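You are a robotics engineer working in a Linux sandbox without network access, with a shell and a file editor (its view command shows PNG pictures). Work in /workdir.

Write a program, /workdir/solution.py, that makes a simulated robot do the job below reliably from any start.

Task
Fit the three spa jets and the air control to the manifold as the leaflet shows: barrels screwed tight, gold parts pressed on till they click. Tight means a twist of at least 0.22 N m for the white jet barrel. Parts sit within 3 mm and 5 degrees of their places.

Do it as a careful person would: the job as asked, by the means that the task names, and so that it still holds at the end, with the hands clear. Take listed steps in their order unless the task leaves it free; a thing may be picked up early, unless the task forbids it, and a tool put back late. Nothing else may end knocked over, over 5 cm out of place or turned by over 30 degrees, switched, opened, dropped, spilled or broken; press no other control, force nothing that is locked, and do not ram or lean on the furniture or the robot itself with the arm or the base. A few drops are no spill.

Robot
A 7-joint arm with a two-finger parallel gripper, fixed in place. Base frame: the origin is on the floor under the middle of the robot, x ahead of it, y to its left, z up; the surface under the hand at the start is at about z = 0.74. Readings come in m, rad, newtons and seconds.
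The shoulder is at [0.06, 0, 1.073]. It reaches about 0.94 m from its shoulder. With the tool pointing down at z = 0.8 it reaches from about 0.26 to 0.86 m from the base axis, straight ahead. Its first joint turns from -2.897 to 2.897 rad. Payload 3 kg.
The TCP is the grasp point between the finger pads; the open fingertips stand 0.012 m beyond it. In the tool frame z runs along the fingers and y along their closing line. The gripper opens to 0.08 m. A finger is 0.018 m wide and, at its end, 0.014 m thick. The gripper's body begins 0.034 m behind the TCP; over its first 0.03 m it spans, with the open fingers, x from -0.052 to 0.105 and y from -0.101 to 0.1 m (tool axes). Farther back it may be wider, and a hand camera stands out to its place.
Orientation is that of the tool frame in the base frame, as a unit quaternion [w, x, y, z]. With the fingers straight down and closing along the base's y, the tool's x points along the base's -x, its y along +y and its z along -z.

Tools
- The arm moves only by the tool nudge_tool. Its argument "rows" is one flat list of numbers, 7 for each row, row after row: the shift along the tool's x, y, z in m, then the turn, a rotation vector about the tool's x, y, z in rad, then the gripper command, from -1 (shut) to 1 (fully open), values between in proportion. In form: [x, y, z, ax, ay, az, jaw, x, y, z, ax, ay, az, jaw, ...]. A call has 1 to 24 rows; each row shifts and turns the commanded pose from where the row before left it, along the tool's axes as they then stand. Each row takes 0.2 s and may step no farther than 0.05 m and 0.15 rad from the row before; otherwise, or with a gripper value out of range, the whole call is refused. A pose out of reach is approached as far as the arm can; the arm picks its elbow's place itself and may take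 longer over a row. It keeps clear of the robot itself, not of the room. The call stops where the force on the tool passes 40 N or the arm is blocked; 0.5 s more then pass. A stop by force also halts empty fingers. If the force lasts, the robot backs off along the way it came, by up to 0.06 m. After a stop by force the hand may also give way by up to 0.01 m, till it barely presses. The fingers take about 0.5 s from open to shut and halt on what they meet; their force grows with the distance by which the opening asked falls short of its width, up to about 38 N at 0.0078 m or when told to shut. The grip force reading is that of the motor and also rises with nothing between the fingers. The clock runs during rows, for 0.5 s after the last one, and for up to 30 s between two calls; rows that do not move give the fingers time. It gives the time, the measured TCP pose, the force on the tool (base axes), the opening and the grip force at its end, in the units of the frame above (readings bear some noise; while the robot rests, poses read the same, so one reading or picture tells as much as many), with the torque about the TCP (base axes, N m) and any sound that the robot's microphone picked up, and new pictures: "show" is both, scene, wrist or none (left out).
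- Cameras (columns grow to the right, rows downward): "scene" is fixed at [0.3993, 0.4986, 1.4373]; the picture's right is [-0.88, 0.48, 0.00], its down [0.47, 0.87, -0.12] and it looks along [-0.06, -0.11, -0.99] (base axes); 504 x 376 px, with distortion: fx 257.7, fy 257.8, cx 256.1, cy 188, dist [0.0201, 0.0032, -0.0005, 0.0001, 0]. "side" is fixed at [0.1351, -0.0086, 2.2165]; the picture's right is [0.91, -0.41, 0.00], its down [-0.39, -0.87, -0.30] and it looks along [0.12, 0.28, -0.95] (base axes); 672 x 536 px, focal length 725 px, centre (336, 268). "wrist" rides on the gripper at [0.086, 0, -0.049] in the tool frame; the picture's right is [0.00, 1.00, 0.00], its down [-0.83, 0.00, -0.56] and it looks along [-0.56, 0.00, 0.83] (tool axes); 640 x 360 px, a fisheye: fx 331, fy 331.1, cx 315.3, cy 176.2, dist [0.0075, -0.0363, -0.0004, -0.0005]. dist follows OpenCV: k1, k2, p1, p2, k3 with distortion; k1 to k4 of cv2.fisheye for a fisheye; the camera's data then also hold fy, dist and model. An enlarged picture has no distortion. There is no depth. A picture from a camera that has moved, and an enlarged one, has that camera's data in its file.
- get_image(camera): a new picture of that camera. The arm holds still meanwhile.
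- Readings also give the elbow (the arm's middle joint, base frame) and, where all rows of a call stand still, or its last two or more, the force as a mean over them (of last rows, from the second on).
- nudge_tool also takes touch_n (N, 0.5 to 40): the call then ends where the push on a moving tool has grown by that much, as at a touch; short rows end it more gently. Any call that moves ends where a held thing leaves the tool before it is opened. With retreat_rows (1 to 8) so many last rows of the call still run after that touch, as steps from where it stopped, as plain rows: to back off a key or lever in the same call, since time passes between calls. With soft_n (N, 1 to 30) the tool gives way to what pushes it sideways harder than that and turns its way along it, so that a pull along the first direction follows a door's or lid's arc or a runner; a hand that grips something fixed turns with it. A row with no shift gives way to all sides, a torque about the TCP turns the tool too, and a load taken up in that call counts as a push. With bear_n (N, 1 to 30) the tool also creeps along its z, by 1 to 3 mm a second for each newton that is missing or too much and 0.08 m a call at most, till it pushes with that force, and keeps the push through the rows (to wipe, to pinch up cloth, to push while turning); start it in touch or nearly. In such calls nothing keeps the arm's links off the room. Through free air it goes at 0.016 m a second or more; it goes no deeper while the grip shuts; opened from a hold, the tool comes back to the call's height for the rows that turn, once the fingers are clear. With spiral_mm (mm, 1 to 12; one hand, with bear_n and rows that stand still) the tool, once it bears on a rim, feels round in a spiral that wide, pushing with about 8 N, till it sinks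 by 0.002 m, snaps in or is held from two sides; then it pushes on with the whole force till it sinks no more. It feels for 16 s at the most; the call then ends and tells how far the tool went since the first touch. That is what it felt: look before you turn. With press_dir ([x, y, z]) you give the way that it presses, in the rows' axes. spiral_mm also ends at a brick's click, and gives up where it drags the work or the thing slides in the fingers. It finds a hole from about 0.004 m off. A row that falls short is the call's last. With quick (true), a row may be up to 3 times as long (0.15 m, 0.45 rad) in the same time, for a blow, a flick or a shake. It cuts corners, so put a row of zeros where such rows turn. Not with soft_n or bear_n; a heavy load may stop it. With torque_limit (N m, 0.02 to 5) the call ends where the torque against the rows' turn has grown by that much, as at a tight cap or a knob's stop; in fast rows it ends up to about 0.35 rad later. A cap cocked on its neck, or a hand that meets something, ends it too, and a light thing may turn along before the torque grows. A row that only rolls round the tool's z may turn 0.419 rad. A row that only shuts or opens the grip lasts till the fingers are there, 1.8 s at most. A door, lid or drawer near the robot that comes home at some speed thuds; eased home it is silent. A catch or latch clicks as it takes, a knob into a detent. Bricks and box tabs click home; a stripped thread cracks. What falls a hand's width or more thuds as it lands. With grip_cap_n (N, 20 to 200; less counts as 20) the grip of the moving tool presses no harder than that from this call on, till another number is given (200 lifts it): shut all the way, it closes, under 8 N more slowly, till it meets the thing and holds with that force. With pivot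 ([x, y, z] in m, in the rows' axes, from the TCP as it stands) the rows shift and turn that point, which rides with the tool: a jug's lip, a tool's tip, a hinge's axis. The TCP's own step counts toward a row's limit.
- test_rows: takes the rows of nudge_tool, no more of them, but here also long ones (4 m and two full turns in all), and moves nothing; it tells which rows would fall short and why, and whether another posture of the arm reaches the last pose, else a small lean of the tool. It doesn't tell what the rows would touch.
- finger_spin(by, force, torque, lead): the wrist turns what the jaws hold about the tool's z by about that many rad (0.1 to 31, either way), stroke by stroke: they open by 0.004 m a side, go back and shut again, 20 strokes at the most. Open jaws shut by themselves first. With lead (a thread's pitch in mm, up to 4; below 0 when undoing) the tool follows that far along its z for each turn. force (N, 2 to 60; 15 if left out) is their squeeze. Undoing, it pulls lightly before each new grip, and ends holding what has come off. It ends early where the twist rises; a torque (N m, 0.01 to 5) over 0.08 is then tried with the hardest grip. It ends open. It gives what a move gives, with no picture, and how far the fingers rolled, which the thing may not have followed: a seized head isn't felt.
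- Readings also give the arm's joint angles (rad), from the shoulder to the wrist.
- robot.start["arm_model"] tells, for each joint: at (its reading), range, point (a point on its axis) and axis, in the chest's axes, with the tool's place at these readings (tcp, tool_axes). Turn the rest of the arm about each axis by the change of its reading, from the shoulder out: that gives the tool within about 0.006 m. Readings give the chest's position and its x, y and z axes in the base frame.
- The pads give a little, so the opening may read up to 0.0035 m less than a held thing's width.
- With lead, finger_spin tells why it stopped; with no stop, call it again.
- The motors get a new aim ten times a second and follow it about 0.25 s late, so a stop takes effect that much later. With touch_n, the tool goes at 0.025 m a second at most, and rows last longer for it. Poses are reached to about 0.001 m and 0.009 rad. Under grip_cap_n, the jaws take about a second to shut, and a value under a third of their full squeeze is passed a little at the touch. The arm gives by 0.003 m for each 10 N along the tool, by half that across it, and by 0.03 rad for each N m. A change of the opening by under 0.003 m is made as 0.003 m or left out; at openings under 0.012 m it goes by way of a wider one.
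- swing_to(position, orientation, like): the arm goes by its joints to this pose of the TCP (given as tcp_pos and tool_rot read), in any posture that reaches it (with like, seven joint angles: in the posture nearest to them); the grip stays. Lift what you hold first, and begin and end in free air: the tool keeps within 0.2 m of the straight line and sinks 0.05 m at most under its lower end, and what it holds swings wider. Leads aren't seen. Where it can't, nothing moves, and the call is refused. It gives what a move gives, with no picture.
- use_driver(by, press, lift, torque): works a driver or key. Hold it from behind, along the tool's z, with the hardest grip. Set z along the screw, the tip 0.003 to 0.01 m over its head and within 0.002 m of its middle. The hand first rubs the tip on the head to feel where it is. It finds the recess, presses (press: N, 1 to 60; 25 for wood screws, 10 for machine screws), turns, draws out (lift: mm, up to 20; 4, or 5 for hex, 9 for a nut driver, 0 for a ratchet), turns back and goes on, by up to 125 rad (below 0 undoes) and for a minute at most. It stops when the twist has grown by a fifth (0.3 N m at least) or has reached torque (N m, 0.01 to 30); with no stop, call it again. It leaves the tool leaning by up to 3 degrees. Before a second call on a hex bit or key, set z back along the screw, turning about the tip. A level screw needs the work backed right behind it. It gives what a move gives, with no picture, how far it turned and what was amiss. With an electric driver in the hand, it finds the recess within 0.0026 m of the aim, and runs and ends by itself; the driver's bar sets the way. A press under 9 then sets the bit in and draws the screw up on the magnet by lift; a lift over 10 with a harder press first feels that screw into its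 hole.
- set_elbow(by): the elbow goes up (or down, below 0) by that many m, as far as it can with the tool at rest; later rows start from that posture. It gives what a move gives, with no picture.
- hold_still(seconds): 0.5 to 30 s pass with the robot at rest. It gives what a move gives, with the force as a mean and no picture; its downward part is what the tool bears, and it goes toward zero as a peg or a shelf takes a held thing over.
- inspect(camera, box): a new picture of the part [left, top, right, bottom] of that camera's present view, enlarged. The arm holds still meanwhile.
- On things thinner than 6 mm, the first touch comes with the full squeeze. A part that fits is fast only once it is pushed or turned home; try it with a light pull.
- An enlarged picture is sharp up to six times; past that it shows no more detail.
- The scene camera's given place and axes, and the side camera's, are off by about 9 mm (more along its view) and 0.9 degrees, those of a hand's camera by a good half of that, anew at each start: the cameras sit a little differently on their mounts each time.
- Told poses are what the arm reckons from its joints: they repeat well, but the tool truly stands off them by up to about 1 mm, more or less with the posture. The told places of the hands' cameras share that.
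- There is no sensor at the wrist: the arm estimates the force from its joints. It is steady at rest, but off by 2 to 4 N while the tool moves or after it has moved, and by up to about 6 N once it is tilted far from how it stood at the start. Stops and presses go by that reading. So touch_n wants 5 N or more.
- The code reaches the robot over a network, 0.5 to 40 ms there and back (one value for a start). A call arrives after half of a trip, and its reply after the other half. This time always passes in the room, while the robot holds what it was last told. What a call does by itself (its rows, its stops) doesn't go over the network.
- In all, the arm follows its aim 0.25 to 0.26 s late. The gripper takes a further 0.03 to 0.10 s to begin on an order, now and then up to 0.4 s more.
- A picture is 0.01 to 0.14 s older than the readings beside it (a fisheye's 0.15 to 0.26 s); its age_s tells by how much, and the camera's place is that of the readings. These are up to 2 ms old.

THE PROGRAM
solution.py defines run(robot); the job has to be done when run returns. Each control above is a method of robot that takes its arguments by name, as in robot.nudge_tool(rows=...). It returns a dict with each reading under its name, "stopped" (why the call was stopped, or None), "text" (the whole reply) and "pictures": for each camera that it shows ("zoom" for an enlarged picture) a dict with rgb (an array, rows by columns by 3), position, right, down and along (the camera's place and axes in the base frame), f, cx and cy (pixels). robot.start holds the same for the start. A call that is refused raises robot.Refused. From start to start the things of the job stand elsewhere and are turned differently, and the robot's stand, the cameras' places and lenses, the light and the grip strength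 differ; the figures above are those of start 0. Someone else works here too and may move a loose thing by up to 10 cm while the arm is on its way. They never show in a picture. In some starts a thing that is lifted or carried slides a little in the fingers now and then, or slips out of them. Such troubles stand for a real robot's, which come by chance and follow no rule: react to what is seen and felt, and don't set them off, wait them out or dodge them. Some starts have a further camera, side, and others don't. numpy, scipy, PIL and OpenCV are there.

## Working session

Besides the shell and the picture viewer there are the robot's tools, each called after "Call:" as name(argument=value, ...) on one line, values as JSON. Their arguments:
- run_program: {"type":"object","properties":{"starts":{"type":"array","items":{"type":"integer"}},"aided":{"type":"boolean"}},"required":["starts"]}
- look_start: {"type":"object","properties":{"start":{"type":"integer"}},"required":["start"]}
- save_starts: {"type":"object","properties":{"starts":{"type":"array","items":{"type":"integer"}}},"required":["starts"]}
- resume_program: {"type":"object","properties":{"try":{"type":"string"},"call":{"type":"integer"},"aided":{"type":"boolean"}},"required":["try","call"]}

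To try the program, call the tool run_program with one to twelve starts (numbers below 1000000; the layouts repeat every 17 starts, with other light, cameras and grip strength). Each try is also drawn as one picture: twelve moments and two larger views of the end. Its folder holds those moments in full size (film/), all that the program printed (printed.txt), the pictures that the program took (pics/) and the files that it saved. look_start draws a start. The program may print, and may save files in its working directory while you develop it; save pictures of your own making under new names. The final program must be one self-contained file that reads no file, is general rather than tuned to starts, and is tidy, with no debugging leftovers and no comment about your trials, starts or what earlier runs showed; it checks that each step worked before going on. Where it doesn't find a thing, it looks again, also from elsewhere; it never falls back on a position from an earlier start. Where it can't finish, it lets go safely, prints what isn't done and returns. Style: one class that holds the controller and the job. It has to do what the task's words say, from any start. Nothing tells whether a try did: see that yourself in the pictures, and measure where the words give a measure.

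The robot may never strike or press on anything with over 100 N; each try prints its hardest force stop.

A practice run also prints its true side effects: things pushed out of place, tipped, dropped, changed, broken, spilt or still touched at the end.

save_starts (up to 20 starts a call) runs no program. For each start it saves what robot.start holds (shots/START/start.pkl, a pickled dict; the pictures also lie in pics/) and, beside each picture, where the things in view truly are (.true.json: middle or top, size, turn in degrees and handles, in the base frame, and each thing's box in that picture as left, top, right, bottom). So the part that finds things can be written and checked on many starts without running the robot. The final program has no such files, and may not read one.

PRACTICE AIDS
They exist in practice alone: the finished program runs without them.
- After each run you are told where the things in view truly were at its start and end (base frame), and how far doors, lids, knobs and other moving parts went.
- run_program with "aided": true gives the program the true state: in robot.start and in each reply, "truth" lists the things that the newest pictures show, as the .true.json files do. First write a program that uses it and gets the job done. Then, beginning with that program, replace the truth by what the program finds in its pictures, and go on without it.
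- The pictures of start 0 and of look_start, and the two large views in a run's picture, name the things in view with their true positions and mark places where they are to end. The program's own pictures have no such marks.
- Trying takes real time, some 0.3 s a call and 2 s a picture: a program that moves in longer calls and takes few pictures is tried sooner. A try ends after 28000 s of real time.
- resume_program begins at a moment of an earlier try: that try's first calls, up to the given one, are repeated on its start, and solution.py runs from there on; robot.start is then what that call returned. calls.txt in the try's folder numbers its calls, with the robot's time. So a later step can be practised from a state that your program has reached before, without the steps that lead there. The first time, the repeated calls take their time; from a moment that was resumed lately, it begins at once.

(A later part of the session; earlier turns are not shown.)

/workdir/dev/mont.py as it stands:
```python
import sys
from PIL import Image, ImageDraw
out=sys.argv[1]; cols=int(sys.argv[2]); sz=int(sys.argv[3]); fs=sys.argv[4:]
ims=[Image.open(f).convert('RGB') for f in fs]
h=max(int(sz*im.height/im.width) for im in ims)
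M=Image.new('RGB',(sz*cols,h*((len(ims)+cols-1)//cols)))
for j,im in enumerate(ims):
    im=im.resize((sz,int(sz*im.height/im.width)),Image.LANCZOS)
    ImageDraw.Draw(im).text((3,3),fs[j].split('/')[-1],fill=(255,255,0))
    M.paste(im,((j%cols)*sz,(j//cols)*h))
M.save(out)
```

```bash
cd /workdir; for r in 007 008 009 010 011; do d=$(ls -d runs/${r}_*); echo "== $d"; head -50 $d/printed.txt | cut -c1-190; done
```

```text
== runs/007_start0
barrel p [0.0755 0.6627 0.8794] F [0.7, -0.5, 0.3] T [-0.08, -0.01, -0.19] w 0.08 gf 0.0 t 4.0
    > mean force: [0.81, -0.3, 0.16]
off [-0.0118 -0.0074 -0.0364]
off [-0.0331 -0.0211  0.0334]
barrel p [0.0857 0.669  0.9135] F [0.3, -1.6, -0.1] T [0.23, 0.16, -0.15] w 0.08 gf 0.1 t 8.7
    > mean force: [0.59, -1.5, 0.05]
off [ 0.004  -0.014  -0.0366]
off [ 0.0081 -0.028  -0.0146]
barrel p [0.0857 0.669  0.9134] F [0.5, -1.5, 0.1] T [0.24, 0.19, -0.15] w 0.08 gf 0.0 t 11.1
    > mean force: [0.57, -1.48, 0.06]
off [-0.0454  0.0317 -0.0366]
off [-0.0907  0.0634  0.0611]
barrel p [0.0857 0.669  0.9134] F [1.0, -2.1, -0.2] T [0.17, 0.19, -0.17] w 0.08 gf 0.1 t 13.5
    > mean force: [0.96, -2.08, -0.33]
off [ 0.      0.     -0.0963]
gasket p [0.2016 0.4195 0.8766] F [-0.9, 0.6, 0.8] T [-0.16, -0.18, 0.01] w 0.08 gf 0.0 t 18.9
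    > mean force: [-0.87, 0.41, 0.76]
off [-0.0122 -0.0024 -0.036 ]
off [-0.0379 -0.0086  0.0369]
gasket p [0.2153 0.4229 0.9139] F [0.7, -0.1, 1.3] T [0.03, 0.02, -0.18] w 0.08 gf 0.1 t 23.6
    > mean force: [0.51, 0.02, 1.26]
off [-0.0005 -0.0141 -0.0361]
off [-0.0009 -0.0282 -0.0111]
gasket p [0.2153 0.4229 0.9139] F [0.6, -0.3, 1.2] T [0.05, -0.02, -0.19] w 0.08 gf 0.0 t 26.0
    > mean force: [0.51, -0.01, 1.22]
off [-0.0329  0.0449 -0.0361]
off [-0.0658  0.0898  0.0646]
gasket p [0.2153 0.4229 0.9139] F [0.6, -0.1, 1.3] T [0.03, -0.02, -0.19] w 0.08 gf 0.1 t 28.4
    > mean force: [0.49, -0.02, 1.23]
off [-0.0003  0.     -0.0962]
nozzle p [0.2796 0.6074 0.8709] F [-2.1, -0.6, 0.6] T [-0.19, -0.18, -0.19] w 0.08 gf 0.0 t 34.0
    > mean force: [-2.04, -0.89, 0.53]
nozzle p [0.3311 0.608  0.871 ] F [-1.1, -0.5, 1.2] T [-0.18, 0.01, -0.16] w 0.08 gf 0.0 t 40.4
    > mean force: [-1.2, -0.45, 1.22]
nozzle p [0.2926 0.6379 0.9195] F [-0.7, -1.1, -0.3] T [-0.02, -0.11, -0.19] w 0.08 gf 0.1 t 44.5
    > mean force: [-0.62, -1.14, -0.34]
nozzle p [0.3579 0.5196 0.8436] F [-0.4, -0.2, 1.0] T [-0.13, -0.14, 0.07] w 0.08 gf 0.2 t 48.8
    > mean force: [-0.21, -0.35, 0.97]
port p [0.3072 0.4364 0.9295] F [1.3, -0.5, -0.5] T [-0.03, 0.23, -0.01] w 0.08 gf 0.0 t 55.7
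    > mean force: [1.29, -0.59, -0.47]
off [-0.0118 -0.0008 -0.0096]
off [-0.0377 -0.0018  0.0114]
port p [0.3215 0.4367 0.9404] F [-1.0, -0.7, 0.5] T [0.05, -0.24, -0.1] w 0.08 gf 0.1 t 60.5
    > mean force: [-1.03, -0.63, 0.37]
off [-0.0025 -0.0139 -0.0366]
off [-0.005  -0.0278 -0.0366]
port p [0.3215 0.4367 0.9404] F [-1.0, -0.7, 0.6] T [0.01, -0.18, -0.08] w 0.08 gf 0.0 t 62.9
    > mean force: [-1.04, -0.61, 0.38]
off [-0.0236  0.05   -0.0096]
off [-0.047   0.0997  0.0391]
== runs/008_start0
   fine [-0.05  0.3  -0.2 ] [-0.0016 -0.0011 -1.    ]
   fine [-0.05  0.3  -0.2 ] [-0.0005 -0.0028 -1.    ]
   fine [-0.05  0.3  -0.2 ] [ 0.0038  0.005  -1.    ]
   fine [ 0.35 -0.5   0.2 ] [-0.0005 -0.0028 -1.    ]
down p [0.2267 0.4241 0.7693] F [-0.6, -1.7, 0.3] T [-0.09, -0.16, -0.23] w 0.0621 gf 0.1 t 11.1
    > mean force: [-0.43, -1.14, 0.18]
    > joints allow a turn about the tool's z of: [2.793, -4.538]
grip p [0.2262 0.4242 0.7693] F [0.1, -0.9, 1.2] T [-0.13, -0.17, -0.09] w 0.0442 gf 37.9 t 12.5
    > mean force: [0.02, -1.15, 0.67]
    > joints allow a turn about the tool's z of: [2.793, -4.538]
STOP stopped in row 2: the held thing left the tool; the commanded pose is now the measured one
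up p [0.2267 0.4239 0.8393] F [0.5, 0.0, 1.3] T [-0.25, 0.12, -0.02] w 0.0 gf 27.2 t 13.4
    > joints allow a turn about the tool's z of: [2.618, -4.363]
    > stopped in row 2: the held thing left the tool; the commanded pose is now the measured one
   fine [-0.95 -0.2  -0.3 ] [-0.0008 -0.0018 -1.    ]
   fine [ 0.35  0.1  -0.6 ] [-0.0008 -0.0018 -1.    ]
   fine [0.65 0.1  0.4 ] [-0.0008 -0.0018 -1.    ]
   fine [-0.75 -0.4   0.7 ] [ 0.0031  0.0074 -1.    ]
hover p [0.3316 0.4355 0.8407] F [-0.2, -0.9, 1.1] T [0.01, 0.06, -0.1] w 0.0 gf 27.5 t 21.2
    > mean force: [-0.28, -0.95, 1.08]
    > joints allow a turn about the tool's z of: [4.189, -2.967]
STOP stopped in row 4: the force on the tool changed by as much as was asked; the commanded pose now lies on the row's line, as far along as the tool got
touch z=33.1 p [0.3317 0.436  0.8341] F [1.7, -0.5, 1.9] T [0.05, 0.29, -0.06] w 0.0 gf 27.3 t 22.5
    > joints allow a turn about the tool's z of: [4.189, -2.967]
    > stopped in row 4: the force on the tool changed by as much as was asked; the commanded pose now lies on the row's line, as far along as the tool got
open p [0.3316 0.436  0.8341] F [1.2, -1.0, -0.1] T [0.06, 0.18, -0.2] w 0.0541 gf 0.1 t 23.6
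    > mean force: [1.43, -0.7, 0.51]
    > joints allow a turn about the tool's z of: [4.189, -2.967]
   fine [ 0.55  0.2  -0.4 ] [ 0.0028  0.0005 -1.    ]
   fine [-0.45  0.8  -0.1 ] [ 0.0028  0.0005 -1.    ]
   fine [-0.05 -0.5  -0.2 ] [-0.0065  0.0047 -1.    ]
   fine [ 0.05 -0.5   0.7 ] [ 0.0028  0.0005 -1.    ]
down p [0.3031 0.6116 0.7685] F [0.8, 0.4, 0.7] T [-0.2, -0.03, 0.06] w 0.0311 gf 0.1 t 34.5
    > mean force: [0.37, 0.5, 0.7]
    > joints allow a turn about the tool's z of: [3.316, -3.491]
grip p [0.3032 0.6116 0.7685] F [0.6, 0.3, 0.8] T [-0.17, -0.01, 0.02] w 0.0 gf 29.1 t 35.4
    > mean force: [0.72, 0.35, 0.82]
    > joints allow a turn about the tool's z of: [3.316, -3.491]
up p [0.3038 0.6118 0.9305] F [-1.1, 0.7, -0.1] T [-0.08, -0.04, -0.14] w 0.0 gf 29.2 t 37.1
    > mean force: [-1.29, -0.03, 0.46]
    > joints allow a turn about the tool's z of: [3.316, -3.491]
   fine [ 0.55 -0.1   0.8 ] [ 0.0037 -0.0015 -1.    ]
   fine [-0.25  0.3  -0.4 ] [ 0.0037 -0.0015 -1.    ]
   fine [ 0.25  0.   -0.3 ] [-0.0055  0.0023 -1.    ]
hover p [0.3326 0.4359 0.8577] F [0.2, -1.1, 1.7] T [0.17, 0.04, -0.05] w 0.0 gf 29.6 t 42.3
    > mean force: [0.34, -1.09, 1.83]
    > joints allow a turn about the tool's z of: [4.189, -2.967]
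touch z=33.1 p [0.3324 0.4359 0.8341] F [2.1, -0.3, -0.1] T [0.08, 0.09, -0.17] w 0.0 gf 29.6 t 44.5
    > joints allow a turn about the tool's z of: [4.189, -2.967]
open p [0.3324 0.4359 0.8341] F [2.0, -0.2, -0.1] T [0.08, 0.09, -0.17] w 0.023 gf 0.0 t 45.4
== runs/009_start0
   err [-0.4 -0.5  0.4] [0. 0. 0.]
   err [0.15 0.2  0.3 ] [-1.1294  1.6508  0.9692]
   err [-0.15  0.   -0.1 ] [-1.1294  1.6508  0.9692]
   err [0.15 0.2  0.4 ] [-2.1722 -3.9095  0.9692]
down p [0.2279 0.4254 0.7674] F [1.6, 0.0, 3.7] T [-0.22, 0.02, 0.0] w 0.0621 gf 0.1 t 7.7
    > mean force: [1.4, -0.37, 3.61]
    > joints allow a turn about the tool's z of: [2.793, -4.363]
grip p [0.228  0.4252 0.7672] F [0.0, -1.6, 3.6] T [-0.15, -0.11, -0.1] w 0.0446 gf 37.7 t 9.1
    > mean force: [0.37, -1.18, 3.56]
    > joints allow a turn about the tool's z of: [2.793, -4.363]
   err [ 0.25 -0.4  -0.3 ] [ 0.6076 -4.4284  2.6185]
   err [ 0.55 -0.3  -0.3 ] [ 0.6076 -4.4284  2.6185]
up p [0.2283 0.4249 0.9297] F [0.4, -0.9, 1.1] T [-0.03, 0.02, 0.0] w 0.0202 gf 38.1 t 12.3
    > mean force: [0.28, -1.19, 1.32]
    > joints allow a turn about the tool's z of: [2.094, -3.491]
   err [ 0.35 -0.2  -0.5 ] [ 1.5298  3.6979 -8.4326]
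   err [ 0.15 -0.6  -0.3 ] [1.5294 3.6967 0.4929]
hover p [0.334  0.4363 0.8377] F [-0.5, -2.2, 2.3] T [0.05, 0.03, -0.08] w 0.0202 gf 37.5 t 16.8
    > mean force: [-0.34, -1.86, 1.6]
    > joints allow a turn about the tool's z of: [4.189, -2.967]
STOP stopped in row 5: the force on the tool changed by as much as was asked; the commanded pose now lies on the row's line, as far along as the tool got
touch z=33.4 p [0.3348 0.4371 0.8344] F [-1.8, -0.8, 3.8] T [-0.25, -0.15, 0.04] w 0.0202 gf 37.8 t 18.2
    > joints allow a turn about the tool's z of: [4.189, -2.967]
    > stopped in row 5: the force on the tool changed by as much as was asked; the commanded pose now lies on the row's line, as far along as the tool got
open p [0.3339 0.4362 0.834 ] F [-1.6, -0.6, 0.8] T [-0.08, 0.01, 0.0] w 0.0543 gf 0.0 t 19.2
    > mean force: [-1.56, -0.4, 0.82]
    > joints allow a turn about the tool's z of: [4.189, -2.967]
   err [-1.2 -0.4 -0.5] [-2.2927 -5.5457 -0.0028]
   err [-0.9 -0.7 -0.5] [-2.2927 -5.5457 -0.0064]
   err [-0.45 -0.1  -0.4 ] [-3.7177  5.1177 -0.9991]
   err [-0.15 -0.3   0.2 ] [ 0.      0.     -0.9991]
   err [-0.45 -0.2  -0.2 ] [0.     0.     1.7911]
down p [0.3043 0.612  0.7688] F [-0.5, -0.1, 1.5] T [-0.04, 0.08, -0.12] w 0.0313 gf 0.1 t 26.6
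    > mean force: [-0.12, -0.17, 1.3]
    > joints allow a turn about the tool's z of: [3.316, -3.491]
grip p [0.3043 0.612  0.7689] F [-0.6, -0.3, 1.6] T [0.0, 0.06, -0.12] w 0.0138 gf 37.5 t 27.5
    > mean force: [-0.46, -0.34, 1.61]
    > joints allow a turn about the tool's z of: [3.316, -3.491]
   err [-0.95 -0.2  -0.3 ] [0.     0.     1.7911]
   err [ 0.35 -0.3   0.5 ] [ 0.      0.     -0.9991]
up p [0.3051 0.6119 0.9305] F [2.1, -0.2, -1.0] T [-0.16, 0.22, -0.16] w 0.0138 gf 38.2 t 30.7
    > mean force: [1.52, -0.79, -0.1]
    > joints allow a turn about the tool's z of: [3.316, -3.491]
   err [-0.15 -0.2   0.  ] [ 0.7641  1.847  -3.2014]
   err [-0.05 -0.3  -0.1 ] [ 0.7641  1.847  -3.2014]
hover p [0.3338 0.4366 0.8579] F [1.9, -0.1, 1.3] T [-0.19, 0.28, -0.09] w 0.0138 gf 37.9 t 33.7
    > mean force: [1.54, -0.24, 0.67]
    > joints allow a turn about the tool's z of: [4.189, -2.967]
STOP stopped in row 8: the force on the tool changed by as much as was asked; the commanded pose now lies on the row's line, as far along as the tool got
touch z=38.0 p [0.334  0.4372 0.839 ] F [1.2, -0.9, 1.9] T [0.0, 0.09, -0.11] w 0.0138 gf 37.6 t 36.2
== runs/010_start0
spin z=35.8 p [0.334  0.4364 0.8368] F [1.3, -1.6, 0.6] T [0.06, -0.05, -0.22] w 0.0662 gf 0.0 t 89.0
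    > mean force: [1.14, -1.55, 0.58]
    > fingers rolled: 10.001
    > strokes: 4
[ 1.613  0.386 -0.564  2.328  0.417  0.52   2.082] {'stopped': None, 'time': 89.0, 'tcp_pos': [0.334, 0.4364, 0.8368], 'tool_rot': [0.0, 0.631, 0.775, 0.0], 'force': [1.3, -1.6, 0.6], 'mean 
[{'name': 'white jet barrel', 'centre': [0.334, 0.437, 0.832], 'size': [0.045, 0.045, 0.046], 'yaw': 87.0, 'tilt': 0, 'foot_top_z': [0.809, 0.855]}]
spin z=32.9 p [0.3341 0.4364 0.8339] F [0.0, 0.1, 0.7] T [0.0, 0.14, 0.06] w 0.0653 gf 0.0 t 137.6
    > mean force: [0.2, 0.2, 0.61]
    > fingers rolled: 8.587
    > strokes: 5
    > stopped: the twist at the wrist rose to the torque asked for
[ 1.197  0.332 -0.175  2.346  0.11   0.469  0.934] {'stopped': 'the twist at the wrist rose to the torque asked for', 'time': 137.6, 'tcp_pos': [0.3341, 0.4364, 0.8339], 'tool_rot': [0.004, 
[{'name': 'white jet barrel', 'centre': [0.334, 0.437, 0.829], 'size': [0.045, 0.045, 0.046], 'yaw': -74.0, 'tilt': 0, 'foot_top_z': [0.806, 0.852]}]
spin z=33.0 p [0.3345 0.4364 0.834 ] F [-0.5, -0.4, -0.2] T [-0.04, -0.06, -0.17] w 0.0653 gf 0.1 t 149.9
    > mean force: [-0.28, -0.39, -0.03]
    > fingers rolled: 0.0
    > strokes: 2
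    > stopped: the twist at the wrist rose to the torque asked for
[ 1.194  0.332 -0.169  2.344  0.106  0.471  0.946] {'stopped': 'the twist at the wrist rose to the torque asked for', 'time': 149.9, 'tcp_pos': [0.3345, 0.4364, 0.834], 'tool_rot': [0.003, 0
[{'name': 'white jet barrel', 'centre': [0.334, 0.437, 0.829], 'size': [0.045, 0.045, 0.046], 'yaw': -75.0, 'tilt': 0, 'foot_top_z': [0.806, 0.852]}]
== runs/011_start0
   err [-0.3 -0.5 -0.1] [-2.002  1.998  0.   ]
   err [ 0.1  0.3 -0.1] [-2.002  1.998 -0.002]
   err [-0.25 -0.2   0.6 ] [-5.4024 -2.6097  2.2518]
   err [-0.15 -0.2   0.3 ] [ 3.5406 -2.7317  2.2518]
   err [-0.15  0.1  -0.2 ] [0.     0.     0.4512]
down p [0.6652 0.0451 0.7773] F [0.9, 0.3, 1.6] T [-0.21, 0.2, -0.03] w 0.0313 gf 0.0 t 146.6
    > mean force: [1.29, 0.28, 0.93]
    > joints allow a turn about the tool's z of: [3.491, -3.491]
grip p [0.6652 0.0452 0.7773] F [0.7, 0.1, 1.4] T [-0.2, 0.2, 0.0] w 0.0138 gf 37.8 t 147.5
    > mean force: [0.96, 0.33, 1.5]
    > joints allow a turn about the tool's z of: [3.491, -3.491]
   err [-0.45  0.   -0.2 ] [0.     0.     0.4512]
   err [0.25 0.1  0.3 ] [1.8016 0.8703 0.4512]
up p [0.6656 0.0451 0.9303] F [0.2, -1.9, -0.8] T [-0.03, 0.12, -0.17] w 0.0136 gf 37.5 t 150.7
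    > mean force: [0.16, -1.75, -0.15]
    > joints allow a turn about the tool's z of: [3.491, -2.793]
   err [0.05 0.1  0.4 ] [-2.9325  3.3783 -3.9691]
   err [ 0.25 -0.2   0.5 ] [-2.9325  3.3783 -3.9691]
hover p [0.3341 0.4367 0.896 ] F [0.4, 0.1, -0.4] T [0.04, -0.06, -0.09] w 0.0136 gf 38.1 t 155.1
    > mean force: [0.47, -0.03, -0.55]
    > joints allow a turn about the tool's z of: [3.491, -2.443]
STOP stopped in row 5: the force on the tool changed by as much as was asked; the commanded pose now lies on the row's line, as far along as the tool got
touch z=86.1 p [0.3342 0.4374 0.8871] F [-1.4, -0.2, 0.7] T [0.03, -0.24, -0.11] w 0.0136 gf 38.0 t 156.7
    > joints allow a turn about the tool's z of: [4.014, -2.443]
    > stopped in row 5: the force on the tool changed by as much as was asked; the commanded pose now lies on the row's line, as far along as the tool got
open p [0.3342 0.4374 0.8871] F [-1.1, -0.5, 0.9] T [0.07, -0.22, -0.11] w 0.0235 gf 0.1 t 157.7
    > mean force: [-1.25, -0.34, 0.73]
    > joints allow a turn about the tool's z of: [4.014, -2.443]
   err [-0.3 -0.1 -0.1] [ 0.  0. -0.]
   err [-0.2  0.1 -0.5] [ 0.  0. -0.]
   err [-0.85 -0.5  -0.3 ] [ 6.3032  0.4942 -3.343 ]
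   err [ 0.05 -0.4   0.1 ] [-0.7786  1.8415 -3.343 ]
   err [-0.15 -0.6   0.1 ] [-0.7786  1.8415 -3.343 ]
down p [0.4669 0.1656 0.7546] F [0.9, -1.8, -0.4] T [0.07, 0.12, -0.2] w 0.0734 gf 0.1 t 166.7
    > mean force: [0.77, -1.44, -0.31]
    > joints allow a turn about the tool's z of: [3.316, -4.014]
grip p [0.4669 0.1656 0.7546] F [1.2, -1.9, -0.5] T [0.11, 0.15, -0.21] w 0.0559 gf 37.9 t 168.1
    > mean force: [1.02, -1.78, -0.46]
    > joints allow a turn about the tool's z of: [3.316, -4.014]
   err [ 0.25 -0.4  -0.7 ] [-0.7786  1.8415 -3.343 ]
   err [-0.05 -0.4  -0.3 ] [-0.7786  1.8415 -3.343 ]
up p [0.467  0.1658 0.9297] F [0.4, -0.5, -1.6] T [-0.02, 0.1, -0.15] w 0.0559 gf 37.9 t 171.3
    > mean force: [0.14, -0.94, -0.41]
    > joints allow a turn about the tool's z of: [2.443, -3.316]
   err [-0.45 -0.5  -0.7 ] [-3.6941  1.5283  7.562 ]
   err [-0.95 -0.4  -0.4 ] [-0.7646 -1.8481  4.9535]
hover p [0.3329 0.4365 0.8971] F [0.0, -0.9, 2.5] T [0.03, -0.04, -0.24] w 0.0559 gf 38.2 t 175.9
    > mean force: [0.1, -0.83, 1.9]
    > joints allow a turn about the tool's z of: [3.491, -2.269]
STOP stopped in row 15: the force on the tool changed by as much as was asked; the commanded pose now lies on the row's line, as far along as the tool got
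```

```bash
cd /workdir; for r in 016 017 018 019; do d=$(ls -d runs/${r}_*); echo "== $d"; ls $d | tr '\n' ' '; head -20 $d/printed.txt | cut -c1-250; [ -f $d/log.txt ] && cut -c1-220 $d/log.txt | head -40; done; cat dev/x.py
```

```text
== runs/016_start0
calls.txt d026_up_gasket.jpg d034_up_gasket.jpg d042_up_gasket.jpg film film.png log.txt pics printed.txt solution.py state021.pkl state030.pkl state038.pkl Trying the gasket again: the part slipped out of the fingers.
Trying the gasket again: the part slipped out of the fingers.
Trying the gasket again: the part slipped out of the fingers.
#21 t=38 survey ports [[507.52719919635456, 262.42817470498784, 802.238169106534], [449.6500112759211, 320.85538249849526, 802.238169106534], [391.7226289682829, 378.5717929818694, 802.238169106534], [333.93907275679396,
#21 t=38 ===== gasket 1
#26 t=59 up gasket s=0.51 d [-0.4 -0.   0. ] ax [ 0. -0.] true-off [ 0.4  0.2 -0.2] tilt 0
#26 t=59 take gasket [207.6 347.6 759.5] s=0.76 yaw 2.88 pitch 0.00 room 11
#29 t=63 held [-0.1 -0.   9.2] w=45.5
   #30 nudge_tool {} ['stopped in row 3: the held thing left the tool; the commanded pose is now the measured one'] F [0.0, -0.9, -0.1]
#30 t=64 SETBACK the part slipped out of the fingers
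#30 t=64 ===== gasket 1
#34 t=70 up gasket s=0.50 d [-1.   0.8  0. ] ax [ 0. -0.] true-off [ 0.9 -0.1 -0.2] tilt 0
#34 t=70 take gasket [228.1 424.8 759.6] s=0.73 yaw 2.70 pitch 0.00 room 11
#37 t=74 held [0.1 0.  9. ] w=45.1
   #38 nudge_tool {} ['stopped in row 9: the held thing left the tool; the commanded pose is now the measured one'] F [0.3, -1.1, -0.1]
#38 t=76 SETBACK the part slipped out of the fingers
#38 t=76 ===== gasket 1
#42 t=82 up gasket s=0.57 d [-0.4 -0.4  0. ] ax [ 0. -0.] true-off [ 0.5  0.  -0.2] tilt 0
#42 t=82 take gasket [208.1 346.8 759.1] s=0.75 yaw 2.88 pitch 0.00 room 11
#45 t=86 held [ 0.4 -0.   8.7] w=45.5
   #46 nudge_tool {} ['stopped in row 2: the held thing left the tool; the commanded pose is now the measured one'] F [0.3, -0.9, -0.4]
#46 t=87 SETBACK the part slipped out of the fingers
#46 t=87 END
== runs/017_start0
calls.txt film film.png log.txt pics printed.txt solution.py state021.pkl Traceback (most recent call last):
  File "<frozen runpy>", line 203, in _run_module_as_main
  File "<frozen runpy>", line 88, in _run_code
  File "solution.py", line 1393, in run
    job.fit('gasket', port)
    ~~~~~~~^^^^^^^^^^^^^^^^
  File "solution.py", line 1362, in fit
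    pickle.dump(state, open(f'state{self.robot.n:03d}.pkl', 'wb'))
    ~~~~~~~~~~~^^^^^^^^^^^^^^^^^^^^^^^^^^^^^^^^^^^^^^^^^^^^^^^^^^^
AttributeError: Can't get local object 'resumed.<locals>.<lambda>'
== runs/018_start0
calls.txt d026_up_gasket.jpg d034_up_gasket.jpg d042_up_gasket.jpg film film.png log.txt pics printed.txt solution.py state021.pkl state030.pkl state038.pkl #21 t=0 ===== gasket 1
#26 t=48 up gasket s=0.55 d [-0.6  0.   0. ] ax [ 0. -0.] true-off [ 0.2  0.  -0.2] tilt 0
#26 t=48 take gasket [207.4 347.4 759.3] s=0.76 yaw 2.36 pitch 0.00 room 4
#29 t=52 held [ 0.1 -0.   3.8] w=45.5
   #30 nudge_tool {} ['stopped in row 3: the held thing left the tool; the commanded pose is now the measured one'] F [-0.2, -1.5, 1.0]
#30 t=53 SETBACK the part slipped out of the fingers
#30 t=53 ===== gasket 2
#34 t=59 up gasket s=0.52 d [-0.8  0.6  0. ] ax [ 0. -0.] true-off [-0.1 -0.3 -0.2] tilt 0
#34 t=59 take gasket [227.9 424.9 759.5] s=0.73 yaw 2.53 pitch 0.00 room 4
#37 t=63 held [ 0.1 -0.   3.5] w=44.6
   #38 nudge_tool {} ['stopped in row 3: the held thing left the tool; the commanded pose is now the measured one'] F [-0.4, -0.9, -0.4]
#38 t=64 SETBACK the part slipped out of the fingers
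#38 t=64 ===== gasket 3
#42 t=71 up gasket s=0.46 d [-0.8  0.9  0. ] ax [ 0. -0.] true-off [-0.3 -0.2 -0.2] tilt 0
#42 t=71 take gasket [248.9 502.2 759.6] s=0.82 yaw 2.01 pitch 0.00 room 5
#45 t=75 held [0.2 0.  3.4] w=44.2
   #46 nudge_tool {} ['stopped in row 3: the held thing left the tool; the commanded pose is now the measured one'] F [-0.2, -0.5, -1.4]
#46 t=76 SETBACK the part slipped out of the fingers
== runs/019_start0
calls.txt d026_up_gasket.jpg d031_hand_gasket.jpg d034_hand_gasket.jpg d038_hand_gasket.jpg d040_hand_gasket.jpg d043_hand_gasket.jpg d047_port_gasket.jpg d051_up_gasket.jpg d056_hand_gasket.jpg d060_hand_gasket.jpg d064_hand_gasket.jpg d066_hand_gasket.jpg d069_hand_gasket.jpg d073_port_gasket.jpg d077_up_gasket.jpg d082_hand_gasket.jpg d086_hand_gasket.jpg d089_hand_gasket.jpg d091_hand_gasket.jpg d094_hand_gasket.jpg d098_port_gasket.jpg film film.png log.txt pics printed.txt solution.py #26 t=48 up gasket s=0.52 d [-0.6  0.1  0. ] ax [ 0. -0.] true-off [ 0.2 -0.  -0.2] tilt 0
#26 t=48 take gasket [207.4 347.5 759.3] s=0.75 yaw 2.36 pitch 0.00 room 4
#29 t=52 held [-0.2  0.   3.6] w=45.5
#30 t=54 dz 0 0.0455 5.2 [0.2, 0.3, 0.9]
#31 t=54 hand gasket s=0.76 d [0.3 0.1 0.1] ax [0.1 0.1] true-off [-0.6  0.6 -1.3] tilt 0
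#32 t=55 dz 0.003 0.0455 6.0 [1.5, 0.0, -0.4]
#33 t=57 dz 0.008 0.0451 5.5 [1.6, -0.7, -0.5]
#34 t=57 hand gasket s=0.87 d [0.1 0.1 4.1] ax [0.2 0.1] true-off [-0.3  0.5 -1.3] tilt 0
   #35 nudge_tool {} ['stopped in row 2: the held thing left the tool; the commanded pose is now the measured one'] F [0.7, -1.3, -0.9]
#36 t=59 dz 0.02 0.0435 0.0 [-1.5, -1.8, -0.7]
#37 t=61 dz 0.06 0.0435 0.0 [-0.4, -0.3, -1.5]
#38 t=61 hand gasket s=0.23 d [-1.1  1.  -7.1] ax [6.3 0.2] true-off [  1.1   0.5 -68. ] tilt 0
#40 t=65 hand gasket s=0.43 d [ 1.1  6.9 -8.9] ax [-13.9   0. ] true-off [-239.    33.4  -81.1] tilt 0
#42 t=68 inserted [ 0.  -0.1  8.7] F [-2.7, 0.2, 4.0]
#43 t=68 hand gasket s=0.52 d [-1.7 -0.6 -6.9] ax [7.  0.5] true-off [-241.9   25.6  -59.8] tilt 0
#47 t=72 port gasket s=0.35 d [-0.8  0.8 -4.1] ax [ 0.7 -0.8] true-off [-241.9   26.4  -40.1] tilt 0
#51 t=79 up gasket s=0.57 d [-0.7  0.3  0. ] ax [ 0. -0.] true-off [ 0.4 -0.1 -0.2] tilt 0
#51 t=79 take gasket [228.3 424.7 759.2] s=0.74 yaw 2.53 pitch 0.00 room 4
#54 t=83 held [ 0.3 -0.   3.5] w=44.6
#55 t=84 dz 0 0.0446 11.0 [1.1, -2.2, 0.4]
#56 t=84 hand gasket s=0.62 d [-1.  -0.5 -0.7] ax [ 0.5 -1.1] true-off [-0.5 -0.4 -0.9] tilt 3
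#57 t=86 dz 0.003 0.0446 10.8 [0.1, -0.5, -0.3]
   #58 nudge_tool {} ['stopped in row 3: the held thing left the tool; the commanded pose is now the measured one'] F [0.4, -3.0, -0.3]
#59 t=87 dz 0.008 0.0444 10.4 [0.4, -2.9, -0.2]
#60 t=87 hand gasket s=0.84 d [-0.3  0.   4.2] ax [0.5 1.3] true-off [-0.9  0.6 -1. ] tilt 1
   #61 nudge_tool {} ['stopped in row 3: the held thing left the tool; the commanded pose is now the measured one'] F [0.0, -1.0, -1.1]
#62 t=90 dz 0.02 0.0416 0.1 [1.0, 0.0, -0.1]
#63 t=92 dz 0.06 0.0416 0.1 [-0.7, -0.5, -0.1]
#64 t=92 hand gasket s=0.26 d [ 0.6  2.6 -9.7] ax [-14.9  -0. ] true-off [ -0.3   4.2 -70.5] tilt 0
#66 t=95 hand gasket s=0.39 d [ -0.4   6.7 -10.4] ax [-13.3   0.5] true-off [-159.7   51.6  -82.7] tilt 0
#68 t=97 inserted [-0.3  0.4  8.9] F [0.8, -2.5, 5.3]
#69 t=97 hand gasket s=0.58 d [-2.  -0.1 -4.2] ax [14.5 -0.2] true-off [-163.1   45.5  -57.3] tilt 0
#73 t=101 port gasket s=0.37 d [-0.8  1.  -4. ] ax [ 0.8 -1.3] true-off [-163.9   46.4  -40.2] tilt 0
#77 t=108 up gasket s=0.45 d [-0.8  1.   0. ] ax [ 0. -0.] true-off [-0.3 -1.2 -0.2] tilt 0
#77 t=108 take gasket [248.9 502.2 759.7] s=0.82 yaw 2.01 pitch 0.00 room 5
#80 t=112 held [0.1 0.  3.5] w=44.2
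#81 t=113 dz 0 0.0442 29.5 [1.2, -1.4, 0.5]
#82 t=113 hand gasket s=0.74 d [ 0.4  0.2 -0.7] ax [-0.   1.9] true-off [ 0.1  0.3 -1.5] tilt 2
#83 t=115 dz 0.003 0.0442 29.6 [2.2, -1.3, 0.9]
   #84 nudge_tool {} ['stopped in row 3: the held thing left the tool; the commanded pose is now the measured one'] F [0.2, -1.4, -0.8]


def run(robot):
    path = min(('/workdir/runs/' + p + '.pkl' for p in STATES), key=lambda p: np.abs(pickle.load(open(p, 'rb'))['pose'][:3] - robot.start['tcp_pos']).max())
    job = resumed(robot, path[len('/workdir/runs/'):])
    log('resumed', path)
    try:
        for kind, port in job.missing()[:N_STEPS]:
            job.do_step(kind, port)
            job.say('OK', kind, port)
    except Unfinished as e:
        job.say('FAILED', e)
    except Exception:
        log(traceback.format_exc()); raise
    job.withdraw()
    job.say('END')


N_STEPS = 1
STATES = ['033_start14/state266']
```

```bash
cd /workdir; ls runs/009_start0/pics | head -20 | tr '\n' ' '; for r in 020_start1 020_start2 020_start3 020_start4 021_start0 022_start0; do echo "== $r"; grep -n "dz\|peel\|variant\|held" runs/$r/log.txt | cut -c1-150 | head -14; done; tail -45 runs/020_start1/solution.py
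```

```text
000_scene.json 000_scene.png 000_side.json 000_side.png 000_wrist.json 000_wrist.png 005_wrist.json 005_wrist.png 006_zoom.json 006_zoom.png 014_zoom.json 014_zoom.png 017_zoom.json 017_zoom.png 020_zoom.json 020_zoom.png 025_wrist.json 025_wrist.png 026_zoom.json 026_zoom.png == 020_start1
4:#29 t=64 held [-0.1  0.   2.8] w=45.2
5:   #30 nudge_tool {} ['stopped in row 3: the held thing left the tool; the commanded pose is now the measured one'] F [-0.1, -0.8, -1.3]
14:#48 t=88 held [-0.  -0.   2.6] w=44.5
15:   #49 nudge_tool {} ['stopped in row 3: the held thing left the tool; the commanded pose is now the measured one'] F [1.0, -1.6, -1.7]
24:#67 t=112 held [0.  0.  3.1] w=44.1
== 020_start2
4:#28 t=63 held [-0.1  0.   2.4] w=45.1
5:   #29 nudge_tool {} ['stopped in row 3: the held thing left the tool; the commanded pose is now the measured one'] F [-0.4, 1.0, -0.4]
14:#47 t=88 held [0.3 0.  2.1] w=44.4
15:   #48 nudge_tool {} ['stopped in row 3: the held thing left the tool; the commanded pose is now the measured one'] F [0.1, 0.3, -1.6]
24:#66 t=111 held [ 0.  -0.   3.1] w=44.4
== 020_start3
4:#29 t=62 held [0.1 0.  2.1] w=45.6
5:   #30 nudge_tool {} ['stopped in row 3: the held thing left the tool; the commanded pose is now the measured one'] F [-1.1, -0.9, -1.4]
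14:#48 t=85 held [ 0.1 -0.   3.1] w=44.8
15:   #49 nudge_tool {} ['stopped in row 3: the held thing left the tool; the commanded pose is now the measured one'] F [0.1, 0.1, -2.5]
24:#67 t=108 held [ 0.3 -0.   2.8] w=44.3
== 020_start4
4:#28 t=61 held [-0.5 -0.   2.2] w=44.4
5:   #29 nudge_tool {} ['stopped in row 3: the held thing left the tool; the commanded pose is now the measured one'] F [-0.7, 0.7, 0.1]
14:#47 t=86 held [-0.5 -0.   2.2] w=44.1
15:   #48 nudge_tool {} ['stopped in row 3: the held thing left the tool; the commanded pose is now the measured one'] F [0.8, -0.4, 0.5]
24:#66 t=109 held [0.3 0.  2. ] w=44.4
== 021_start0
== 022_start0
1:#28 t=51 peel.15 w=20.2 gf=38.3 lift=15.6 in hand [-0.6  0.3 10.3] [([0.205, 0.348, 0.769], 1), ([0.229, 0.426, 0.76], 0), ([0.25, 0.503, 0.76], 0)]
4:#38 t=68 peel.15 w=20.7 gf=37.9 lift=15.1 in hand [ 0.  -0.2  7.8] [([0.204, 0.351, 0.762], 20), ([0.231, 0.424, 0.771], 1), ([0.248, 0.505, 0.76], 
        pickle.dump(state, open(f'state{self.robot.n:03d}.pkl', 'wb'))
        self.say('=====', kind, port)
        try:
            super().fit(kind, port)
        except Setback as e:
            self.say('SETBACK', e); raise


def run(robot):
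    job = Dev(Spy(robot))
    job.run()
    job.say('END')


def resumed(robot, path):
    job = Dev.__new__(Dev)
    vars(job).update(pickle.load(open('/workdir/runs/' + path, 'rb')))
    job.robot = Spy(robot); job.robot.n = int(path[-7:-4])
    job.shapes = {kind: job.make_shape(kind) for kind in SECTIONS}
    job.finger, job.body = job.box_points(FINGER), job.box_points(BODY)
    for t in job.things: t.shape = job.shapes[t.shape.kind]
    if job.held is not None: job.held.shape = job.shapes[job.held.shape.kind]
    job.survey = lambda: None
    return job


def run(robot):
    global GASKET_SQUASH
    job = Dev(Spy(robot)); job.survey()
    job.lose_hold = lambda: None
    for port, GASKET_SQUASH in ((1, 0.003), (2, 0.008), (3, 0.046)):
        job.pick('gasket', port)
        base = job.pose.copy()
        job.move(job.raised(base, 0.035), speed=0.1) or job.move(job.raised(base, 0.035), speed=0.1)
        job.say('lifted', job.width, job.robot.last['gripper_force'], job.robot.last['force'])
        job.check_hold()
        job.set_opening(0.040)
        rest = job.ports[port]
        job.travel(job.holding_pose(rest + UP * 0.034, job.heading))
        job.say('hover', job.width, job.robot.last['gripper_force'], job.robot.last['force'])
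        job.check_hold()
        job.move(job.holding_pose(rest + UP * 0.018, job.heading), speed=0.02)
        job.check_hold()
        job.release()
        job.see_on_port('gasket', port)
```

```bash
cd /workdir; cut -c1-200 runs/020_start1/log.txt | head -40; cat runs/021_start0/log.txt runs/022_start0/log.txt | cut -c1-220 | head -60; tail -50 runs/022_start0/solution.py; cd runs; python3 ../dev/mont.py /tmp/m.png 4 400 009_start0/pics/006_zoom.png 009_start0/pics/014_zoom.png 009_start0/pics/017_zoom.png 009_start0/pics/020_zoom.png 019_start0/d031_hand_gasket.jpg 019_start0/d034_hand_gasket.jpg 019_start0/d056_hand_gasket.jpg 019_start0/d060_hand_gasket.jpg
```

```text
#21 t=38 survey ports [[542.8352436457639, 227.30195082938604, 801.8918212649799], [485.0044208223933, 285.3418204243402, 801.8918212649799], [427.1906129609343, 343.2228921306539, 801.8918212649799],
#26 t=59 up gasket s=0.57 d [-1.2  0.1  0. ] ax [ 0. -0.] true-off [ 1.  -0.2  0.1] tilt 0
#26 t=59 take gasket [263.9 514.9 758.9] s=0.74 yaw 2.88 pitch 0.00 room 2
#29 t=64 held [-0.1  0.   2.8] w=45.2
   #30 nudge_tool {} ['stopped in row 3: the held thing left the tool; the commanded pose is now the measured one'] F [-0.1, -0.8, -1.3]
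#31 t=66 lifted 0.0421 0.1 [0.1, -0.6, -1.0]
#32 t=66 hand gasket s=0.17 d [-1.3 -0.3 -1.5] ax [ 2.  -0.1] true-off [  0.8  -0.8 -37.1] tilt 0
#34 t=71 hover 0.0394 0.2 [1.0, -1.2, -1.2]
#35 t=71 hand gasket s=0.38 d [-1.1  5.3 -2. ] ax [-14.4  -0.2] true-off [-215.5  233.2  -79.5] tilt 0
#37 t=73 hand gasket s=0.45 d [-1.4 -0.9  5.5] ax [16.  -0.1] true-off [-220.4  228.5  -56.4] tilt 0
#41 t=77 port gasket s=0.36 d [-0.7  1.2 -4.3] ax [ 0.3 -0.6] true-off [-220.3  228.5  -39.6] tilt 0
#45 t=83 up gasket s=0.56 d [-0.8  0.3  0. ] ax [ 0. -0.] true-off [-0.  -0.7  0.1] tilt 0
#45 t=83 take gasket [327.9 563.5 758.9] s=0.77 yaw 2.88 pitch 0.00 room 1
#48 t=88 held [-0.  -0.   2.6] w=44.5
   #49 nudge_tool {} ['stopped in row 3: the held thing left the tool; the commanded pose is now the measured one'] F [1.0, -1.6, -1.7]
#50 t=90 lifted 0.0382 0.0 [0.4, -0.8, -2.6]
#51 t=90 hand gasket s=0.24 d [-0.1 -3.7 -4.8] ax [12.5  0.2] true-off [ -0.5  -3.3 -40.6] tilt 0
#53 t=95 hover 0.0382 0.1 [-0.6, -0.8, -1.3]
#54 t=95 hand gasket s=0.39 d [ 0.9  4.3 -5.4] ax [-7.4 -0.3] true-off [-160.3  176.1  -83.1] tilt 0
#56 t=97 hand gasket s=0.45 d [-0.8 -0.7  5.6] ax [15.7 -0.1] true-off [-162.7  171.6  -56.5] tilt 0
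#60 t=101 port gasket s=0.33 d [-0.8  0.8 -3.1] ax [ 1.6 -1.8] true-off [-162.4  172.   -40.8] tilt 0
#64 t=107 up gasket s=0.53 d [-1.1  0.   0. ] ax [ 0. -0.] true-off [0.5 0.5 0.1] tilt 0
#64 t=107 take gasket [264.5 515.2 759. ] s=0.79 yaw 2.88 pitch 0.00 room 1
#67 t=112 held [0.  0.  3.1] w=44.1
#68 t=114 lifted 0.0347 34.6 [0.2, -1.1, -2.6]
#69 t=114 hand gasket s=0.40 d [-1.5  2.8  1.9] ax [1.6 0.1] true-off [ 2.1  2.6 -0. ] tilt 0
#71 t=117 hover 0.0398 0.0 [-0.4, 0.0, -0.5]
#72 t=117 hand gasket s=0.30 d [-2.8 -9.6  0.7] ax [-14.6   0.8] true-off [-108.7  105.9  -77.2] tilt 0
#74 t=120 hand gasket s=0.45 d [-1.6 -0.   6.3] ax [16.1  0.1] true-off [-103.   113.2  -56.2] tilt 0
#78 t=124 port gasket s=0.36 d [-1.1  0.7 -4. ] ax [ 1.1 -1.6] true-off [-103.2  113.8  -39.9] tilt 0
#28 t=51 slow w=34.7 gf=35.1 lift=15.1 in hand [-1.2  0.2 -1.2] z [777, 767, 762] [3, 3, 3]
#34 t=58 mid w=34.7 gf=35.1 lift=14.6 in hand [-0.3  0.6  1.3] z [774, 765, 762] [2, 2, 2]
#40 t=65 fast w=34.7 gf=37.0 lift=30.6 in hand [-0.1  0.5  0.3] z [791, 775, 765] [7, 7, 7]
#46 t=72 light w=43.0 gf=37.4 lift=15.7 in hand [0.  0.5 9.4] z [767, 760, 760] [16, 0, 0]
#52 t=79 light2 w=20.5 gf=36.8 lift=16.1 in hand [-0.8  0.5  8.8] z [768, 760, 760] [14, 0, 0]
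#58 t=87 slow w=27.6 gf=36.9 lift=14.8 in hand [-1.2  0.2  5.5] z [770, 762, 761] [1, 1, 1]
#64 t=94 mid w=20.5 gf=35.8 lift=15.6 in hand [-1.3 -0.2  7.3] z [769, 760, 760] [28, 0, 0]
#70 t=102 fast w=20.5 gf=37.6 lift=29.8 in hand [-1.   0.1  4.5] z [786, 760, 760] [29, 0, 0]
#76 t=110 light w=20.5 gf=36.7 lift=15.9 in hand [-1.7  0.6  8.6] z [768, 760, 760] [28, 0, 0]
#82 t=118 light2 w=20.5 gf=36.6 lift=16.0 in hand [-0.   0.3  7.7] z [769, 760, 760] [27, 0, 0]
   #87 nudge_tool {} ['stops so far: 1, the hardest at 40 N', 'stopped in row 1: the force on the tool passed its limit at 40 N (the readings are from after the stop); the c'] F [-1.2, -0.7, 1.2]
   #88 nudge_tool {} ['stops so far: 1, the hardest at 40 N'] F [0.2, -2.4, -0.2]
#88 t=125 slow w=27.6 gf=36.1 lift=14.1 in hand [ 1.5 -0.1  6.8] z [768, 761, 760] [1, 1, 1]
   #89 nudge_tool {} ['stops so far: 1, the hardest at 40 N'] F [-0.4, -2.3, 0.2]
   #90 nudge_tool {} ['stops so far: 1, the hardest at 40 N'] F [-0.4, -2.3, 0.9]
   #91 nudge_tool {} ['stops so far: 1, the hardest at 40 N'] F [-0.5, -2.3, 0.9]
   #92 nudge_tool {} ['stops so far: 1, the hardest at 40 N'] F [0.7, 0.5, 0.1]
   #93 nudge_tool {} ['stops so far: 1, the hardest at 40 N'] F [0.4, 0.6, 0.1]
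   #94 nudge_tool {} ['stops so far: 1, the hardest at 40 N'] F [0.3, -0.1, 2.7]
#94 t=132 mid w=20.5 gf=38.3 lift=16.1 in hand [ 0.4 -0.   8.8] z [768, 760, 760] [21, 0, 0]
   #95 nudge_tool {} ['stops so far: 1, the hardest at 40 N'] F [-0.7, -1.4, 3.5]
   #96 nudge_tool {} ['stops so far: 1, the hardest at 40 N'] F [-0.7, -2.6, 0.0]
   #97 nudge_tool {} ['stops so far: 1, the hardest at 40 N'] F [-0.6, -2.7, 0.3]
   #98 nudge_tool {} ['stops so far: 1, the hardest at 40 N'] F [-0.7, 0.8, 1.8]
   #99 nudge_tool {} ['stops so far: 1, the hardest at 40 N'] F [-0.5, -1.3, 5.1]
   #100 nudge_tool {} ['stops so far: 1, the hardest at 40 N'] F [-1.9, 0.0, -0.8]
#100 t=140 fast w=20.5 gf=36.6 lift=29.7 in hand [-0.9 -0.2  6.4] z [784, 760, 760] [29, 0, 0]
   #101 nudge_tool {} ['stops so far: 1, the hardest at 40 N'] F [0.1, -1.5, 1.6]
   #102 nudge_tool {} ['stops so far: 1, the hardest at 40 N'] F [0.9, -1.2, 0.5]
   #103 nudge_tool {} ['stops so far: 1, the hardest at 40 N'] F [0.9, -1.4, 0.7]
   #104 nudge_tool {} ['stops so far: 2, the hardest at 40 N', 'stopped in row 4: the force on the tool passed its limit at 40 N (the readings are from after the stop); the c'] F [0.1, -1.6, 0.8]
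   #105 nudge_tool {} ['stops so far: 2, the hardest at 40 N'] F [0.0, -1.5, 0.9]
   #106 nudge_tool {} ['stops so far: 2, the hardest at 40 N'] F [-0.8, -0.2, -0.2]
#106 t=147 light w=20.2 gf=38.0 lift=16.0 in hand [-1.2  0.6  7.7] z [769, 760, 760] [28, 0, 0]
   #107 nudge_tool {} ['stops so far: 2, the hardest at 40 N'] F [-1.1, -0.2, -0.2]
   #108 nudge_tool {} ['stops so far: 2, the hardest at 40 N'] F [-0.2, -1.5, -0.4]
   #109 nudge_tool {} ['stops so far: 2, the hardest at 40 N'] F [-0.1, -1.6, -0.4]
   #110 nudge_tool {} ['stops so far: 2, the hardest at 40 N'] F [0.7, -1.6, 2.1]
   #111 nudge_tool {} ['stops so far: 2, the hardest at 40 N'] F [1.5, -1.3, 1.4]
   #112 nudge_tool {} ['stops so far: 2, the hardest at 40 N'] F [1.3, -1.6, 0.0]
#112 t=153 light2 w=20.5 gf=38.7 lift=15.7 in hand [0.7 0.4 7.4] z [769, 760, 760] [29, 0, 0]
   #113 nudge_tool {} ['stops so far: 2, the hardest at 40 N'] F [1.2, -1.6, 0.2]
   #114 nudge_tool {} ['stops so far: 2, the hardest at 40 N'] F [1.1, -0.7, -0.5]
   #115 nudge_tool {} ['stops so far: 2, the hardest at 40 N'] F [1.0, -0.5, -0.6]
#28 t=51 peel.15 w=20.2 gf=38.3 lift=15.6 in hand [-0.6  0.3 10.3] [([0.205, 0.348, 0.769], 1), ([0.229, 0.426, 0.76], 0), ([0.25, 0.503, 0.76], 0)]
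#31 t=55 gasket not on peg {'name': 'black gasket', 'centre': [0.206, 0.348, 0.762], 'size': [0.046, 0.046, 0.004], 'yaw': -11.0, 'tilt': 18, 'foot_top_z': [0.751, 0.772]}
#31 t=55 gasket not on peg {'name': 'black gasket', 'centre': [0.206, 0.348, 0.762], 'size': [0.046, 0.046, 0.004], 'yaw': -11.0, 'tilt': 18, 'foot_top_z': [0.751, 0.772]}
#38 t=68 peel.15 w=20.7 gf=37.9 lift=15.1 in hand [ 0.  -0.2  7.8] [([0.204, 0.351, 0.762], 20), ([0.231, 0.424, 0.771], 1), ([0.248, 0.505, 0.76], 0)]
   #39 nudge_tool {} ['stopped in row 2: the force on the tool passed its limit at 40 N (the readings are from after the stop); the c'] F [0.6, 0.5, 1.7]
#41 t=71 gasket not on peg {'name': 'black gasket', 'centre': [0.23, 0.424, 0.762], 'size': [0.046, 0.046, 0.004], 'yaw': -13.0, 'tilt': 19, 'foot_top_z': [0.749, 0.774]}
#41 t=71 gasket not on peg {'name': 'black gasket', 'centre': [0.23, 0.424, 0.762], 'size': [0.046, 0.046, 0.004], 'yaw': -13.0, 'tilt': 19, 'foot_top_z': [0.749, 0.774]}
        try:
            super().fit(kind, port)
        except Setback as e:
            self.say('SETBACK', e); raise


def run(robot):
    job = Dev(Spy(robot))
    job.run()
    job.say('END')


def resumed(robot, path):
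    job = Dev.__new__(Dev)
    vars(job).update(pickle.load(open('/workdir/runs/' + path, 'rb')))
    job.robot = Spy(robot); job.robot.n = int(path[-7:-4])
    job.shapes = {kind: job.make_shape(kind) for kind in SECTIONS}
    job.finger, job.body = job.box_points(FINGER), job.box_points(BODY)
    for t in job.things: t.shape = job.shapes[t.shape.kind]
    if job.held is not None: job.held.shape = job.shapes[job.held.shape.kind]
    job.survey = lambda: None
    return job


def run(robot):
    job = resumed(robot, '016_start0/state021.pkl')
    job.lose_hold = lambda: None
    def gs(): return [t for t in job.robot.truth if 'gasket' in t['name']]
    def near(p): return min(gs(), key=lambda t: np.linalg.norm(np.array(t['centre']) - p))
    def row(dz, roll=0): return [0, 0, -dz, roll, 0, 0, -1]
    for thing in sorted(job.candidates('gasket'), key=lambda t: t.foot[1])[:2]:
        thing, picture = job.examine(thing)
        g = job.plan_grasp(thing, job.pose[3]); job.opening = g.opening
        job.travel(g.above); job.shoot()
        V = {'peel.15': (0.003, [row(.003, .15), row(.006), row(.006), row(0, -.15)]),
             'peel.22': (0.003, [row(.002, .11), row(.002, .11), row(.006), row(.006), row(0, -.11), row(0, -.11)]),
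             'peelfast': (0.003, [row(.003, .15), row(.014), row(0, -.15)])}
        for rep in range(2):
            for name, (up, rows) in V.items():
                t = near(thing.foot); c = np.array(t['centre'])
                if abs(c[2] - 0.7605) > 0.001 or t['tilt'] > 2: job.say('gasket not on peg', t); break
                pose = job.raised(g.pose, up)
                if np.linalg.norm(c[:2] - pose[:2]) > 0.001: pose[:2] = c[:2]
                job.move(pose, speed=0.03); job.set_opening(0)
                job.send(rows + job.still(3))
                t = near(job.pose[:3])
                job.say(name, f'w={job.width*1e3:.1f} gf={job.robot.last["gripper_force"]} lift={1e3*(job.pose[2]-pose[2]):.1f}', 'in hand', (t['centre'] - job.pose[:3]) @ job.rot * 1e3, [(t['centre'], t['tilt']) for t in gs()])
                job.aim = job.pose[:3], job.rot
                job.move(job.raised(pose, 0.0125 - up), speed=0.03)
                job.set_opening(0.062); job.send(job.still(3))
```

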